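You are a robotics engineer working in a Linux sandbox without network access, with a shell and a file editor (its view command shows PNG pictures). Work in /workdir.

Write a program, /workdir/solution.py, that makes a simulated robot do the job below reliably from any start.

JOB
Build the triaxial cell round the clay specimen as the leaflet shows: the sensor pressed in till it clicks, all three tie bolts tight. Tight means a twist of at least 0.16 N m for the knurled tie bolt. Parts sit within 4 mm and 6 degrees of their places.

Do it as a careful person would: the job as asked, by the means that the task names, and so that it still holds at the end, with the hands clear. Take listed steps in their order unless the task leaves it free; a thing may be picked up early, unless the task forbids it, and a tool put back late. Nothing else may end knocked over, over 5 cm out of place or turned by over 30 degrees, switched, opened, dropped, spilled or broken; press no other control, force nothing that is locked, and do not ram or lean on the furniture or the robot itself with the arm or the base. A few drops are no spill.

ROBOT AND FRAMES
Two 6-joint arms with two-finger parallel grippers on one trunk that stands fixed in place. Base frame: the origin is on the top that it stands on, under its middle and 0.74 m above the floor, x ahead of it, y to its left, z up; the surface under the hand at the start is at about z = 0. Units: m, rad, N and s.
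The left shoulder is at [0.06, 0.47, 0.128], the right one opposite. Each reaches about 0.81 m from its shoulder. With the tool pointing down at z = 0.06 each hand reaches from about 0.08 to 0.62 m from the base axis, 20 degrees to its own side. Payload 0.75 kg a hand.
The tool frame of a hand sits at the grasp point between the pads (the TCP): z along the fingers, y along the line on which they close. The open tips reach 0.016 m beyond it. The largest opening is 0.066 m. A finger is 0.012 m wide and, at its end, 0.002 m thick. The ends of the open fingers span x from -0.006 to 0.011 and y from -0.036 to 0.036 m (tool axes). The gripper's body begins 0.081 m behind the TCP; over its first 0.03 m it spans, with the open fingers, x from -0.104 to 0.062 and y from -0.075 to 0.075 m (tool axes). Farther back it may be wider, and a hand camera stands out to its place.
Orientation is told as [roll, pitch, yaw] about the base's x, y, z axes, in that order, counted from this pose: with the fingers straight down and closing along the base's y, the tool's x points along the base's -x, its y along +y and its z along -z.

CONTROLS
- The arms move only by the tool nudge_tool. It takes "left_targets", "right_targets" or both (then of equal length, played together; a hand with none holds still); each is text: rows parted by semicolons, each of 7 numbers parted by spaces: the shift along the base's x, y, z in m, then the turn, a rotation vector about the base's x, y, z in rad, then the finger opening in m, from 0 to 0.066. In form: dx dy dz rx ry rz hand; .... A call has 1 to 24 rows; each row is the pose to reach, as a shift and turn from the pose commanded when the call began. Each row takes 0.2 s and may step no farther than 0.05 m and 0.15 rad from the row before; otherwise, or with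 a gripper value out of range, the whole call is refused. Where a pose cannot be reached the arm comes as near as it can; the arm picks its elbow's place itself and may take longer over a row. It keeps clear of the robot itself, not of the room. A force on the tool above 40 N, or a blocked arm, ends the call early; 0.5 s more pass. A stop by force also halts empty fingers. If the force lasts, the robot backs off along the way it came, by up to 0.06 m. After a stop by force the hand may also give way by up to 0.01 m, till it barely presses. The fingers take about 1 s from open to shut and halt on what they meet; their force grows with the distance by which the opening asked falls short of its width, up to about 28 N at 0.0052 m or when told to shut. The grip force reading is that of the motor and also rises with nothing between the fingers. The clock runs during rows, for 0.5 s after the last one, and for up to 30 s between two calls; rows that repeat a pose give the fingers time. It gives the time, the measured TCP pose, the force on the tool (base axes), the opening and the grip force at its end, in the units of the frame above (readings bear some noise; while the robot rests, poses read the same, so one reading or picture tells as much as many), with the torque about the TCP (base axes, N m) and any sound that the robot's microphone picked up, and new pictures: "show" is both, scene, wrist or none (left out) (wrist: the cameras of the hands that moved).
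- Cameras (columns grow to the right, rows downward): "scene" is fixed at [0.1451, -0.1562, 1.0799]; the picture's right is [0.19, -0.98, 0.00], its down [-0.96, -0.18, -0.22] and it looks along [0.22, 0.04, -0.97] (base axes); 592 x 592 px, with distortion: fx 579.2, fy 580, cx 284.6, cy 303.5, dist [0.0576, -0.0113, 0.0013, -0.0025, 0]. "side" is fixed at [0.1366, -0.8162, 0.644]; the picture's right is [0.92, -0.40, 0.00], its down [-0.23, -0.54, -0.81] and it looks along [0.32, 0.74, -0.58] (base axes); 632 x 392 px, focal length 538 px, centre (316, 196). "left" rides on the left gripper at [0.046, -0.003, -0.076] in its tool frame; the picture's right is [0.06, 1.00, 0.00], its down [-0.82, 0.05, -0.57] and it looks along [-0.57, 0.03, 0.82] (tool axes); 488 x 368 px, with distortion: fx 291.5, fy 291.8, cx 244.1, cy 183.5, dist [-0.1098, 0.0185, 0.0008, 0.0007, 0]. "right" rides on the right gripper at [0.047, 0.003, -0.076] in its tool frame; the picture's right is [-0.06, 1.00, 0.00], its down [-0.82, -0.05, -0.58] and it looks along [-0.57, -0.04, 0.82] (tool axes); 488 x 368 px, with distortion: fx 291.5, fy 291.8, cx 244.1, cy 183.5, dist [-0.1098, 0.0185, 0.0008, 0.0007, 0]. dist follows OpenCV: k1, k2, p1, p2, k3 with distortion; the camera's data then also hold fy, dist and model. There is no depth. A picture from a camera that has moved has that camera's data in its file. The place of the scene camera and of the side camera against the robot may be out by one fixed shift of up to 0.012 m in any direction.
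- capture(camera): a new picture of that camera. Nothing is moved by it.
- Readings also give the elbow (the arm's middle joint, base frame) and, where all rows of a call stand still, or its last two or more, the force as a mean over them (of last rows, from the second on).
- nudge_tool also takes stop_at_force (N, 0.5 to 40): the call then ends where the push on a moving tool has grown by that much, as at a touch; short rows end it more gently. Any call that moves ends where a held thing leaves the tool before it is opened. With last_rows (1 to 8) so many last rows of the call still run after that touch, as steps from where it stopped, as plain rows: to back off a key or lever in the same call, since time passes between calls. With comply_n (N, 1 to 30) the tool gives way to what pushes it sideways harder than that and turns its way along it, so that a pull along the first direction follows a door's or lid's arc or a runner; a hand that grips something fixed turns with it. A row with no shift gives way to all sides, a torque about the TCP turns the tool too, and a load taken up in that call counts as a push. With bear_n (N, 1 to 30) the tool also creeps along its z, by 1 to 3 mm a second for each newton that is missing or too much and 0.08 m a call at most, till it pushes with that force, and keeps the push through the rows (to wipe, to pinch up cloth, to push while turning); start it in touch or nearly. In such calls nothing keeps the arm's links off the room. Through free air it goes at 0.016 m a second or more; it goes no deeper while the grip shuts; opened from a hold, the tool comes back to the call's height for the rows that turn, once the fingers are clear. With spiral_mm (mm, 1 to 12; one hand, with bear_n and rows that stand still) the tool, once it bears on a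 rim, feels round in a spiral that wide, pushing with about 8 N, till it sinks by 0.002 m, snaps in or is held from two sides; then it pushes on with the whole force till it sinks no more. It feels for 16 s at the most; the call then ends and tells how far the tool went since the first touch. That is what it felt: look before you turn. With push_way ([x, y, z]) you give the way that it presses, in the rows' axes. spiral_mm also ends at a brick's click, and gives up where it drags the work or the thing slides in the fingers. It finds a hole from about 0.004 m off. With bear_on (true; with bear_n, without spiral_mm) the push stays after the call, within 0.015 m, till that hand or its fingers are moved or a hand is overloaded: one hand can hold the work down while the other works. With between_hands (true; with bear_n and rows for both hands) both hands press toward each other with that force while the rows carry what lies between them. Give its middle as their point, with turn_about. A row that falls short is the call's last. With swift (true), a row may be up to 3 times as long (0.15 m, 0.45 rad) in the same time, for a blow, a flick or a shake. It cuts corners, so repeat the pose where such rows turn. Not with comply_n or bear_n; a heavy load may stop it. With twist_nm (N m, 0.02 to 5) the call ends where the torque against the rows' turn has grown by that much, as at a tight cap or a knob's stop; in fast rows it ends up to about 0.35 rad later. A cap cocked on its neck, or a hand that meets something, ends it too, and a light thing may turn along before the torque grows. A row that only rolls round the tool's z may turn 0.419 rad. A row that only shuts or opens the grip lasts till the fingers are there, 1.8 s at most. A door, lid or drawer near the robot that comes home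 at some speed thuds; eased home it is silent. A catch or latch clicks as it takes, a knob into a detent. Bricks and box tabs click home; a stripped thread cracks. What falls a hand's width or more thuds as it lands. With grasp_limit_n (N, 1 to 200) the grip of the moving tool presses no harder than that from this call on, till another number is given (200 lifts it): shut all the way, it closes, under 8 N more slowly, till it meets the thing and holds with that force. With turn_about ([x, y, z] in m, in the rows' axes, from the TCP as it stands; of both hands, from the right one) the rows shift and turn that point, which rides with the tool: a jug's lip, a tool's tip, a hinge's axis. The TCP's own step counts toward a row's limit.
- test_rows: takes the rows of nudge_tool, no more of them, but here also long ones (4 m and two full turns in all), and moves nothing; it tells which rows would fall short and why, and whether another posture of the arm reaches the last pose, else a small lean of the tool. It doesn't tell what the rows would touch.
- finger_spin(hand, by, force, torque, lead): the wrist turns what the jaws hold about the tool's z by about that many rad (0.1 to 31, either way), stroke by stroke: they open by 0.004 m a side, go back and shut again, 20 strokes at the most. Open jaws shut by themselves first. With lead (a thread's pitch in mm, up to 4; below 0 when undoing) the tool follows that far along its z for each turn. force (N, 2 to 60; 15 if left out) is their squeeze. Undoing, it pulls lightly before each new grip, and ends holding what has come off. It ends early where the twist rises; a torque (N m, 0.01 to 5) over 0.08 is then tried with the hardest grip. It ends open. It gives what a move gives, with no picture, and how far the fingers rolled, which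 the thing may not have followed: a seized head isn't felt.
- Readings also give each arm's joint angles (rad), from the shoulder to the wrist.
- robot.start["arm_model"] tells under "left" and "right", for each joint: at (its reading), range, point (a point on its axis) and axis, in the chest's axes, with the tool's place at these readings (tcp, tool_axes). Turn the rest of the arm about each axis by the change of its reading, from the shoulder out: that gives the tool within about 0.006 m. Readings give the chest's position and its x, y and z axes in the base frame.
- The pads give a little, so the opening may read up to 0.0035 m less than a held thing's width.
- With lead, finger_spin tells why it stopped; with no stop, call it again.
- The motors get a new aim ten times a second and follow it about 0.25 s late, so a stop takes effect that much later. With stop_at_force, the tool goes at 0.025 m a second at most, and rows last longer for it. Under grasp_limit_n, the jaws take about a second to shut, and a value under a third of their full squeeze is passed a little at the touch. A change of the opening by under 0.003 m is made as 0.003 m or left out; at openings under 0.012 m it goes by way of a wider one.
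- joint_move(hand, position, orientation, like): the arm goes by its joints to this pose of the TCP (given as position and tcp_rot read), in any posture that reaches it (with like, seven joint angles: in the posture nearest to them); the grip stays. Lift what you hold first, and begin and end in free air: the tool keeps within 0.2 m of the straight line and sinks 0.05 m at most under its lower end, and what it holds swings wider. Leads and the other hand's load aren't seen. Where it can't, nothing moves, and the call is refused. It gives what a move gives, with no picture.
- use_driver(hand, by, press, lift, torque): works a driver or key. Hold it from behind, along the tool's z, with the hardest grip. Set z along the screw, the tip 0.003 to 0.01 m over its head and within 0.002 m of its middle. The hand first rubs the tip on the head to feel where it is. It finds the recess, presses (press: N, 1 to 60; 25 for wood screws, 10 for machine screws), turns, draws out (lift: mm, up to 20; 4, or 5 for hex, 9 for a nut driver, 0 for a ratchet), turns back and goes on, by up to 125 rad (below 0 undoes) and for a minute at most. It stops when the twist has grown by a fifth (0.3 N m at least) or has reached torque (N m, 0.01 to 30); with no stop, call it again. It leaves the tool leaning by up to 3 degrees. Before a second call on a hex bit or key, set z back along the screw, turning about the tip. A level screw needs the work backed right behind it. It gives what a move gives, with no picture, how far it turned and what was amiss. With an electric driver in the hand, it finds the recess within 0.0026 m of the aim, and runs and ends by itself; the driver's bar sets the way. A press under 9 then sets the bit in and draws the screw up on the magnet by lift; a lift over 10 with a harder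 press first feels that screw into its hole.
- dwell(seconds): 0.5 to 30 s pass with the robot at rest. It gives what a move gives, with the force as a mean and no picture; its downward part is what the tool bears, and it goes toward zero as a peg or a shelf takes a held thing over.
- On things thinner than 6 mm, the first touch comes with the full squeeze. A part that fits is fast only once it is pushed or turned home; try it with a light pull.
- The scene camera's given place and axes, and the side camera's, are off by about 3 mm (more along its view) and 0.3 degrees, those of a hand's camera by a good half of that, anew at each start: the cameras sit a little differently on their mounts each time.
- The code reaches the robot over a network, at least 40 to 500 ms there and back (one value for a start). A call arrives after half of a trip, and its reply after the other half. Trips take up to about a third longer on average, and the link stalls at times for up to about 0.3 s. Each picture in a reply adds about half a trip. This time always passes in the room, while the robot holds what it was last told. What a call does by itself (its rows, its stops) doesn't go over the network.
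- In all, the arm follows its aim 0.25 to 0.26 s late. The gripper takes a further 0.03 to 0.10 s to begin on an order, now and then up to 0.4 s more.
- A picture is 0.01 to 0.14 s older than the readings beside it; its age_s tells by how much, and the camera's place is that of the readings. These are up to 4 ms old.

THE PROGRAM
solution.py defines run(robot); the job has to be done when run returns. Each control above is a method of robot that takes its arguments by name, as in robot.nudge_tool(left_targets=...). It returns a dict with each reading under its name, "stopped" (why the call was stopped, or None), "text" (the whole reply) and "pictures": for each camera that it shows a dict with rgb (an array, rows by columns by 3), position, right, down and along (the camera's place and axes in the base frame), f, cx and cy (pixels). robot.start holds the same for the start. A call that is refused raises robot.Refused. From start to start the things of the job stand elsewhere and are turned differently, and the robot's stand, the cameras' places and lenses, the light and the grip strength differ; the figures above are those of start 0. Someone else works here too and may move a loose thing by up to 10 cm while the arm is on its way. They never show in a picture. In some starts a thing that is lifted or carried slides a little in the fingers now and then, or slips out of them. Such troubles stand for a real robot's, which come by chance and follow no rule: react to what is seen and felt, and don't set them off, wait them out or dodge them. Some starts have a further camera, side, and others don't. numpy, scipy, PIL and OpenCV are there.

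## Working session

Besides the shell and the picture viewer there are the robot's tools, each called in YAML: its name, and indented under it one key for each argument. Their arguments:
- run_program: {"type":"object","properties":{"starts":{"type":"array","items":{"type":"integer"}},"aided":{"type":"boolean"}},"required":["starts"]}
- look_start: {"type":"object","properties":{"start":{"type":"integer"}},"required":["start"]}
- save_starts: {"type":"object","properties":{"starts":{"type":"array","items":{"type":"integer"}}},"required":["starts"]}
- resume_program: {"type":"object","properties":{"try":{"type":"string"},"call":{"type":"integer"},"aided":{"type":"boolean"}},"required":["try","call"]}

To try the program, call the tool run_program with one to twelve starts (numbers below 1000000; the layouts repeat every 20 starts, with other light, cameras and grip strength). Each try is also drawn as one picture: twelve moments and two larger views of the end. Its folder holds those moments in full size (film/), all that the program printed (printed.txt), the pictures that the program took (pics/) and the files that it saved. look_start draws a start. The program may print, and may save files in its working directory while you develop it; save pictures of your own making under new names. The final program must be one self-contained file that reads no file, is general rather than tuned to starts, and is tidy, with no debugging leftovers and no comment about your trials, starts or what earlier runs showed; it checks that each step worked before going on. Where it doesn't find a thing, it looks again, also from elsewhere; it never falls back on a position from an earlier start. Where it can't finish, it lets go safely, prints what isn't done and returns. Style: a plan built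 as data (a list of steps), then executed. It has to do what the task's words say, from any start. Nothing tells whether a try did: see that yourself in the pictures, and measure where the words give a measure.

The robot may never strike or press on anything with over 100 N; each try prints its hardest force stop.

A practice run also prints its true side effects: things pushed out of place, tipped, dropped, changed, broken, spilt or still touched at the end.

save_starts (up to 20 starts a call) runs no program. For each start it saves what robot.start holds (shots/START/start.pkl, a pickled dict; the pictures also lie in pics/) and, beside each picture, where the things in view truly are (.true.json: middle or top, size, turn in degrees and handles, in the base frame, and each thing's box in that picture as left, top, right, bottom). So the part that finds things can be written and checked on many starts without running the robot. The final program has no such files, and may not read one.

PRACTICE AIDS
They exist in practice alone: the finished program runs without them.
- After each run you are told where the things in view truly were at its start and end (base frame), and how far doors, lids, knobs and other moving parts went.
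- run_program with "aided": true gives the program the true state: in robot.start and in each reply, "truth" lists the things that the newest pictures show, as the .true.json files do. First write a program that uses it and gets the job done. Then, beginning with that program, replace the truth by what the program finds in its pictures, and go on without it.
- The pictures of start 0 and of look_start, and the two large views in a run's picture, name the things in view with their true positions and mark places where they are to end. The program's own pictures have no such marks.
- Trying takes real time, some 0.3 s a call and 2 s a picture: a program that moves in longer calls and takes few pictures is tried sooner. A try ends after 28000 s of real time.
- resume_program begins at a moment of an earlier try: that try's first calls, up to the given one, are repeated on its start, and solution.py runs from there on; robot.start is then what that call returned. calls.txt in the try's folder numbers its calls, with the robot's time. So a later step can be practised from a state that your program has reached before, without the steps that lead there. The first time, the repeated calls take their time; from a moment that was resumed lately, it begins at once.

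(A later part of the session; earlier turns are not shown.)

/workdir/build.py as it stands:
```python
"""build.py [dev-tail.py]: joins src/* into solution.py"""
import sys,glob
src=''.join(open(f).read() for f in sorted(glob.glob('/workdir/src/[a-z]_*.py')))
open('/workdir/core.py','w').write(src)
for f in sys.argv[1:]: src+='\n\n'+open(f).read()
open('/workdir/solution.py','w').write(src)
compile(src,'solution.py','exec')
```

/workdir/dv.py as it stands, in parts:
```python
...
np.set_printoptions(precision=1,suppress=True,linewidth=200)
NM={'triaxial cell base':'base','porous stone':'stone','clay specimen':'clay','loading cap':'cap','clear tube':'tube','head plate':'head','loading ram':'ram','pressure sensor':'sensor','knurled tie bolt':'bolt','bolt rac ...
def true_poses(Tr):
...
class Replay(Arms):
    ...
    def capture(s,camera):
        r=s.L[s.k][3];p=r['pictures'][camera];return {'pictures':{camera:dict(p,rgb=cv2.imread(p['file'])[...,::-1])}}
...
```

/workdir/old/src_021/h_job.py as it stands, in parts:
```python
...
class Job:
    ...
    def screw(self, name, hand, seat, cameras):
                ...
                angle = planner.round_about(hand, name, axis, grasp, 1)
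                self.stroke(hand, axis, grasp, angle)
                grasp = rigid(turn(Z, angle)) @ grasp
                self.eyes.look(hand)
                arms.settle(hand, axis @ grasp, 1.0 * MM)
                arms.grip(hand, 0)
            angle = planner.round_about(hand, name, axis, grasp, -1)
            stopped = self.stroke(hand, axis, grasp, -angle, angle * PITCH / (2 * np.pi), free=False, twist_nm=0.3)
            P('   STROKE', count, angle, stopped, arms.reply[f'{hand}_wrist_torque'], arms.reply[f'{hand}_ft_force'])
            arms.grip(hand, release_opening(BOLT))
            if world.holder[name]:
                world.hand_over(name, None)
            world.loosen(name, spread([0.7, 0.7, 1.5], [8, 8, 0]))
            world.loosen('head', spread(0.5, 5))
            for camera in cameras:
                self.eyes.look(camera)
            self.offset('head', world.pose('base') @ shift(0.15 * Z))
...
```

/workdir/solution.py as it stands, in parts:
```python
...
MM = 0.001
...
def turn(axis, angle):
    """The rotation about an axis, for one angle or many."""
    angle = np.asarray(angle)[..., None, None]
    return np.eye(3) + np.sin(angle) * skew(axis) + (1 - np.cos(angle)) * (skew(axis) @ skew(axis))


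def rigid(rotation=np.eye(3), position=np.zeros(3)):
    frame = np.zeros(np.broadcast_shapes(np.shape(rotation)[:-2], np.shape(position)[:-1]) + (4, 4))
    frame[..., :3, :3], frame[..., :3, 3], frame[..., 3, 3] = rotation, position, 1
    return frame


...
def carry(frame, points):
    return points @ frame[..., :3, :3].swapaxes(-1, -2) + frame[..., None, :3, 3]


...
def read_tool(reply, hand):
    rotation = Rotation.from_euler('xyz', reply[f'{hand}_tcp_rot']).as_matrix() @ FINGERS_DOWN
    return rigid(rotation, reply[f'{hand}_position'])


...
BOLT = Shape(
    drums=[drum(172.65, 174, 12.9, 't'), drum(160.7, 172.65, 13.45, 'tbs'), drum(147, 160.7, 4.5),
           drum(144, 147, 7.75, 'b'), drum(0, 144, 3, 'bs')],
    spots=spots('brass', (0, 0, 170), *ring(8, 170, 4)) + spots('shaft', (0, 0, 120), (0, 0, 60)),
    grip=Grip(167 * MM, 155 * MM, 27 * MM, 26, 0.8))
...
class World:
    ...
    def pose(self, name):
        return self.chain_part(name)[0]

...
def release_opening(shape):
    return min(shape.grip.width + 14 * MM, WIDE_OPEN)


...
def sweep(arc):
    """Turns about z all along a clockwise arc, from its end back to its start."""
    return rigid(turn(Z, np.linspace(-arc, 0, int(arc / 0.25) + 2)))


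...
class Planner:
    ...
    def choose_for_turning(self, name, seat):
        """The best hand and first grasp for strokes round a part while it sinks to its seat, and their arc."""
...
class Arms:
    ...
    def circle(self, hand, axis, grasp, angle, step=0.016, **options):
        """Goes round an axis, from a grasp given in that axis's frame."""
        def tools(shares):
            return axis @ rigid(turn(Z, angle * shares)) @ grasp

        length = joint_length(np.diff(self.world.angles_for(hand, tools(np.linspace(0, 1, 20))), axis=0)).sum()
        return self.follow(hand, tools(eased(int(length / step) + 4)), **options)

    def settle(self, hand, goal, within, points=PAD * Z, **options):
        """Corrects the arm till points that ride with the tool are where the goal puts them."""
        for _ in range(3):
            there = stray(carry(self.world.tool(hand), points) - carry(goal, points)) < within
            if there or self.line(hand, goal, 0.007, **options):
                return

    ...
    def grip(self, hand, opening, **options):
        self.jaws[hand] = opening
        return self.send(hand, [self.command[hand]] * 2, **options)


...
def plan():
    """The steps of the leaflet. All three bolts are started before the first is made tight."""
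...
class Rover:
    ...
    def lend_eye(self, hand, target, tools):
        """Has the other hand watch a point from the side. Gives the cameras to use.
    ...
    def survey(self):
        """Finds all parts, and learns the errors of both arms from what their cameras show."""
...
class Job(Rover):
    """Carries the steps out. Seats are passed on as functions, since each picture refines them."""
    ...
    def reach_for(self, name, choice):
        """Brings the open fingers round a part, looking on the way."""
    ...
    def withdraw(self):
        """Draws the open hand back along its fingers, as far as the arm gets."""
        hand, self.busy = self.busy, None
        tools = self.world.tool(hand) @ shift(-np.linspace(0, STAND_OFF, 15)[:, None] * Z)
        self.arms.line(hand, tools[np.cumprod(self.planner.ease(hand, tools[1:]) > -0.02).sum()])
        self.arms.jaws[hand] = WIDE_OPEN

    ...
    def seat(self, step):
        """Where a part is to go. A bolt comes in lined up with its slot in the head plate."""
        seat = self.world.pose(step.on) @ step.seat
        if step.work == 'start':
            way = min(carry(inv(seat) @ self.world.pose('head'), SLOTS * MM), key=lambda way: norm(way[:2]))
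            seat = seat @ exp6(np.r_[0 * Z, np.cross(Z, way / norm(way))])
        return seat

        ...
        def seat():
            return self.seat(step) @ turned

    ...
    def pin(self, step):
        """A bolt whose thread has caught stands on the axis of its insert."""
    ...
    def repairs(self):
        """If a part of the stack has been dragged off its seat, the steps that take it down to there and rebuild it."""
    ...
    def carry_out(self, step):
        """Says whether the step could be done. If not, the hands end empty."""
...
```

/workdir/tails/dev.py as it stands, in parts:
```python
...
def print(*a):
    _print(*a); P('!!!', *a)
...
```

```bash
cd /workdir && cat > tails/twist.py <<'E'
whole_job = run


def run(robot):
    job, steps = Job(robot), plan()
    job.survey()
    while steps and job.carry_out(steps[0]):
        steps[:1] = job.repairs() if steps[0].work == 'stack' else []
    print('left', len(steps))
    world, arms = job.world, job.arms

    def yaw(name, cameras):
        top = world.pose(name)[:2, 3]
        for camera in cameras + ['scene']:
            for t in robot.capture(camera=camera).get('truth', []):
                if t['name'] == 'knurled tie bolt' and norm(np.array(t['centre'][:2]) - top) < 0.025:
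                    return t['yaw']

    for step in [s for s in plan() if s.work == 'tighten']:
        name = step.part
        try:
            job.pin(step)
            choice, arc = job.planner.choose_for_turning(name, job.seat(step))
            hand = choice.hand
            cameras = job.lend_eye(hand, carry(world.pose(name), BOLT.grip.floor * Z)[0], world.pose(name) @ sweep(0.7) @ choice.grasp)
            job.reach_for(name, choice)
            out = [f'{name} {hand} yaw {yaw(name, cameras)}']
            for shut in (False, True):
                arms.settle(hand, world.pose(name) @ choice.grasp, 1.2 * MM)
                if shut:
                    job.shut(name)
                axis, done = world.pose(name), 0
                out.append('| gripped' if shut else '| open')
                for piece in (0.1, 0.1, 0.2, 0.2):
                    arms.circle(hand, axis, rigid(turn(Z, -done)) @ choice.grasp, -piece, free=False)
                    done += piece
                    reply = arms.reply
                    lever = (read_tool(reply, hand) - axis)[:3, 3] * (X + Y)
                    out.append('%.2f' % reply[f'{hand}_wrist_torque'][2])
                if shut:
                    out.append('grip %.0f N' % arms.reply[f'{hand}_gripper_force'])
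                    arms.grip(hand, release_opening(BOLT))
                arms.circle(hand, axis, rigid(turn(Z, -done)) @ choice.grasp, done, 0.021)
            out.append(f'| yaw {yaw(name, cameras)}')
            job.withdraw()
            print(' '.join(out))
        except Trouble as trouble:
            print(name, trouble)
E
python3 build.py tails/twist.py && tail -3 solution.py
```

```text
            print(' '.join(out))
        except Trouble as trouble:
            print(name, trouble)
```

run_program:
  starts: [835,843,846,850]
  aided: true

```text
start 835: the program ran to its end; ended at 2312 s after 1032 calls; force stops 0; side effects: none; picture: runs/039_start835/film.png
truly, at the start (base frame, m): triaxial cell base middle [0.201, -0.012, 0.021], turned -82.0 degrees; porous stone middle [0.356, -0.074, 0.004], turned -177.0 degrees; clay specimen middle [0.391, 0.254, 0.035], turned -67.0 degrees; porous stone middle [0.335, 0.4, 0.004], turned -77.0 degrees; loading cap middle [0.427, 0.318, 0.008], turned 151.0 degrees; clear tube middle [0.474, -0.128, 0.066], turned 138.0 degrees; head plate middle [0.495, 0.11, 0.018], turned 165.0 degrees; loading ram middle [0.549, -0.123, 0.038], turned 3.0 degrees; pressure sensor middle [0.351, -0.26, 0.012], turned -124.0 degrees; knurled tie bolt middle [0.506, -0.246, 0.095], turned -90.0 degrees; knurled tie bolt middle [0.505, -0.326, 0.095], turned -90.0 degrees; knurled tie bolt middle [0.505, -0.406, 0.095], turned -90.0 degrees; bolt rack middle [0.464, -0.326, 0.024], turned -90.0 degrees
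truly, at the end (base frame, m): triaxial cell base middle [0.202, -0.012, 0.021], turned -82.0 degrees; porous stone middle [0.229, -0.008, 0.124], turned -169.0 degrees; clay specimen middle [0.227, -0.009, 0.085], turned -108.0 degrees; porous stone middle [0.228, -0.008, 0.046], turned -138.0 degrees; loading cap middle [0.228, -0.008, 0.136], turned 100.0 degrees; clear tube middle [0.228, -0.009, 0.09], turned 175.0 degrees; head plate middle [0.228, -0.009, 0.168], turned 158.0 degrees; loading ram middle [0.228, -0.009, 0.181], turned 21.0 degrees; pressure sensor middle [0.119, -0.024, 0.054], turned -156.0 degrees; knurled tie bolt middle [0.273, -0.002, 0.111], turned -43.0 degrees; knurled tie bolt middle [0.2, 0.028, 0.111], turned 7.0 degrees; knurled tie bolt middle [0.211, -0.051, 0.111], turned -12.0 degrees; bolt rack middle [0.464, -0.326, 0.024], turned -90.0 degrees
left 0
bolt 1 right yaw -43.0 | open 0.04 -0.01 0.00 0.00 | gripped 0.26 0.10 0.37 0.23 grip 26 N | yaw -43.0
bolt 2 left yaw 7.0 | open 0.00 -0.09 -0.07 -0.07 | gripped 0.30 0.34 0.18 0.46 grip 24 N | yaw 7.0
bolt 3 right yaw -12.0 | open -0.09 -0.06 -0.06 -0.01 | gripped 0.04 0.15 0.38 0.17 grip 24 N | yaw -12.0

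start 843: the program ran to its end; ended at 2662 s after 1138 calls; force stops 0; side effects: none; picture: runs/039_start843/film.png
truly, at the start (base frame, m): triaxial cell base middle [0.361, -0.094, 0.021], turned -96.0 degrees; porous stone middle [0.125, 0.011, 0.004], turned 102.0 degrees; clay specimen middle [0.469, 0.079, 0.035], turned -65.0 degrees; porous stone middle [0.178, 0.347, 0.004], turned 44.0 degrees; loading cap middle [0.359, 0.069, 0.008], turned -138.0 degrees; clear tube middle [0.53, 0.184, 0.066], turned -60.0 degrees; head plate middle [0.297, 0.236, 0.018], turned -96.0 degrees; loading ram middle [0.276, -0.418, 0.038], turned -173.0 degrees; pressure sensor middle [0.51, -0.481, 0.012], turned 110.0 degrees; knurled tie bolt middle [0.455, -0.257, 0.095], turned -91.0 degrees; knurled tie bolt middle [0.453, -0.337, 0.095], turned -91.0 degrees; knurled tie bolt middle [0.452, -0.417, 0.095], turned -91.0 degrees; bolt rack middle [0.412, -0.336, 0.024], turned -91.0 degrees; leaflet middle [0.61, -0.223, 0.133], turned -93.0 degrees
truly, at the end (base frame, m): triaxial cell base middle [0.361, -0.094, 0.021], turned -96.0 degrees; porous stone middle [0.388, -0.097, 0.046], turned 26.0 degrees; clay specimen middle [0.389, -0.096, 0.085], turned -101.0 degrees; porous stone middle [0.388, -0.097, 0.124], turned 148.0 degrees; loading cap middle [0.388, -0.098, 0.136], turned -133.0 degrees; clear tube middle [0.388, -0.097, 0.09], turned -55.0 degrees; head plate middle [0.388, -0.097, 0.168], turned 144.0 degrees; loading ram middle [0.388, -0.097, 0.181], turned -123.0 degrees; pressure sensor middle [0.278, -0.086, 0.054], turned 87.0 degrees; knurled tie bolt middle [0.433, -0.101, 0.111], turned -51.0 degrees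; knurled tie bolt middle [0.369, -0.055, 0.111], turned 12.0 degrees; knurled tie bolt middle [0.361, -0.134, 0.111], turned -35.0 degrees; leaflet middle [0.61, -0.223, 0.133], turned -93.0 degrees; bolt rack middle [0.412, -0.336, 0.024], turned -91.0 degrees
fit ram: the ram has left the hand
left 0
bolt 1 right yaw -51.0 | open 0.02 -0.03 0.02 -0.03 | gripped 0.37 0.41 0.22 0.36 grip 27 N | yaw -51.0
bolt 2 left yaw 12.0 | open -0.07 0.09 0.07 0.00 | gripped -0.08 0.01 0.37 0.36 grip 27 N | yaw 12.0
bolt 3 right yaw -35.0 | open -0.10 -0.11 -0.08 0.03 | gripped 0.32 0.43 0.13 0.33 grip 27 N | yaw -35.0

start 846: the program ran to its end; ended at 2960 s after 1304 calls; force stops 0; side effects: none; picture: runs/039_start846/film.png
truly, at the start (base frame, m): triaxial cell base middle [0.474, -0.037, 0.021], turned 4.0 degrees; porous stone middle [0.306, -0.075, 0.004], turned 31.0 degrees; clay specimen middle [0.284, 0.164, 0.035], turned 159.0 degrees; porous stone middle [0.444, 0.157, 0.004], turned -60.0 degrees; loading cap middle [0.514, 0.124, 0.008], turned 84.0 degrees; clear tube middle [0.268, 0.021, 0.066], turned 123.0 degrees; head plate middle [0.458, 0.358, 0.018], turned -13.0 degrees; loading ram middle [0.496, -0.329, 0.038], turned -137.0 degrees; pressure sensor middle [0.473, -0.268, 0.012], turned -133.0 degrees; knurled tie bolt middle [0.388, -0.253, 0.095], turned -113.0 degrees; knurled tie bolt middle [0.357, -0.327, 0.095], turned -113.0 degrees; knurled tie bolt middle [0.326, -0.401, 0.095], turned -113.0 degrees; bolt rack middle [0.319, -0.311, 0.024], turned -113.0 degrees
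truly, at the end (base frame, m): triaxial cell base middle [0.474, -0.037, 0.021], turned 4.0 degrees; porous stone middle [0.473, -0.01, 0.046], turned 26.0 degrees; clay specimen middle [0.473, -0.012, 0.085], turned -157.0 degrees; porous stone middle [0.474, -0.012, 0.124], turned -108.0 degrees; loading cap middle [0.473, -0.011, 0.136], turned 99.0 degrees; clear tube middle [0.473, -0.01, 0.09], turned 78.0 degrees; head plate middle [0.473, -0.01, 0.168], turned 4.0 degrees; loading ram middle [0.473, -0.01, 0.181], turned -153.0 degrees; pressure sensor middle [0.48, -0.12, 0.054], turned 77.0 degrees; knurled tie bolt middle [0.47, 0.035, 0.111], turned -8.0 degrees; knurled tie bolt middle [0.434, -0.036, 0.111], turned -107.0 degrees; knurled tie bolt middle [0.514, -0.031, 0.111], turned -35.0 degrees; leaflet middle [0.725, -0.017, 0.133], turned -93.0 degrees; bolt rack middle [0.319, -0.311, 0.024], turned -113.0 degrees
left 0
bolt 1 left yaw -8.0 | open -0.04 -0.04 0.13 0.02 | gripped 0.21 0.25 0.21 0.26 grip 22 N | yaw -8.0
bolt 2 right yaw -107.0 | open 0.27 0.01 0.02 0.23 | gripped 0.43 0.27 0.59 0.36 grip 22 N | yaw -107.0
bolt 3 right yaw -35.0 | open -0.33 0.18 -0.26 0.29 | gripped 0.67 0.46 0.01 0.18 grip 22 N | yaw -35.0

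start 850: the program ran to its end; ended at 2160 s after 958 calls; force stops 0; side effects: none; picture: runs/039_start850/film.png
truly, at the start (base frame, m): triaxial cell base middle [0.333, -0.1, 0.021], turned -90.0 degrees; porous stone middle [0.509, -0.094, 0.004], turned 102.0 degrees; clay specimen middle [0.155, 0.249, 0.035], turned 32.0 degrees; porous stone middle [0.351, 0.128, 0.004], turned -98.0 degrees; loading cap middle [0.061, 0.098, 0.008], turned -162.0 degrees; clear tube middle [0.264, 0.076, 0.066], turned -86.0 degrees; head plate middle [0.516, 0.269, 0.018], turned 170.0 degrees; loading ram middle [0.197, -0.136, 0.038], turned 172.0 degrees; pressure sensor middle [0.311, -0.288, 0.012], turned 171.0 degrees; knurled tie bolt middle [0.483, -0.296, 0.095], turned -98.0 degrees; knurled tie bolt middle [0.471, -0.376, 0.095], turned -98.0 degrees; knurled tie bolt middle [0.46, -0.455, 0.095], turned -98.0 degrees; bolt rack middle [0.43, -0.37, 0.024], turned -98.0 degrees; leaflet middle [0.654, -0.168, 0.133], turned -91.0 degrees
truly, at the end (base frame, m): triaxial cell base middle [0.334, -0.1, 0.021], turned -90.0 degrees; porous stone middle [0.36, -0.099, 0.124], turned 102.0 degrees; clay specimen middle [0.362, -0.1, 0.085], turned 109.0 degrees; porous stone middle [0.361, -0.1, 0.046], turned -69.0 degrees; loading cap middle [0.361, -0.1, 0.136], turned -172.0 degrees; clear tube middle [0.361, -0.1, 0.09], turned -96.0 degrees; head plate middle [0.361, -0.1, 0.168], turned 150.0 degrees; loading ram middle [0.36, -0.101, 0.181], turned 162.0 degrees; pressure sensor middle [0.25, -0.1, 0.054], turned -169.0 degrees; knurled tie bolt middle [0.406, -0.1, 0.111], turned -102.0 degrees; knurled tie bolt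 middle [0.337, -0.06, 0.111], turned 10.0 degrees; knurled tie bolt middle [0.337, -0.14, 0.111], turned -34.0 degrees; bolt rack middle [0.43, -0.37, 0.024], turned -98.0 degrees; leaflet middle [0.654, -0.168, 0.133], turned -91.0 degrees
left 0
bolt 1 right yaw -102.0 | open -0.04 -0.05 -0.04 0.02 | gripped 0.37 0.30 -0.03 0.40 grip 28 N | yaw -102.0
bolt 2 left yaw 10.0 | open -0.12 0.13 0.04 0.03 | gripped 0.34 0.08 0.10 0.15 grip 28 N | yaw 10.0
bolt 3 right yaw -34.0 | open -0.02 -0.04 0.04 -0.04 | gripped 0.37 0.36 0.22 0.39 grip 28 N | yaw -34.0
```

```bash
cd /workdir && python3 build.py && cmp solution.py old/solution_038.py && cmp solution.py runs/038_start815/solution.py && echo restored
```

```text
restored
```

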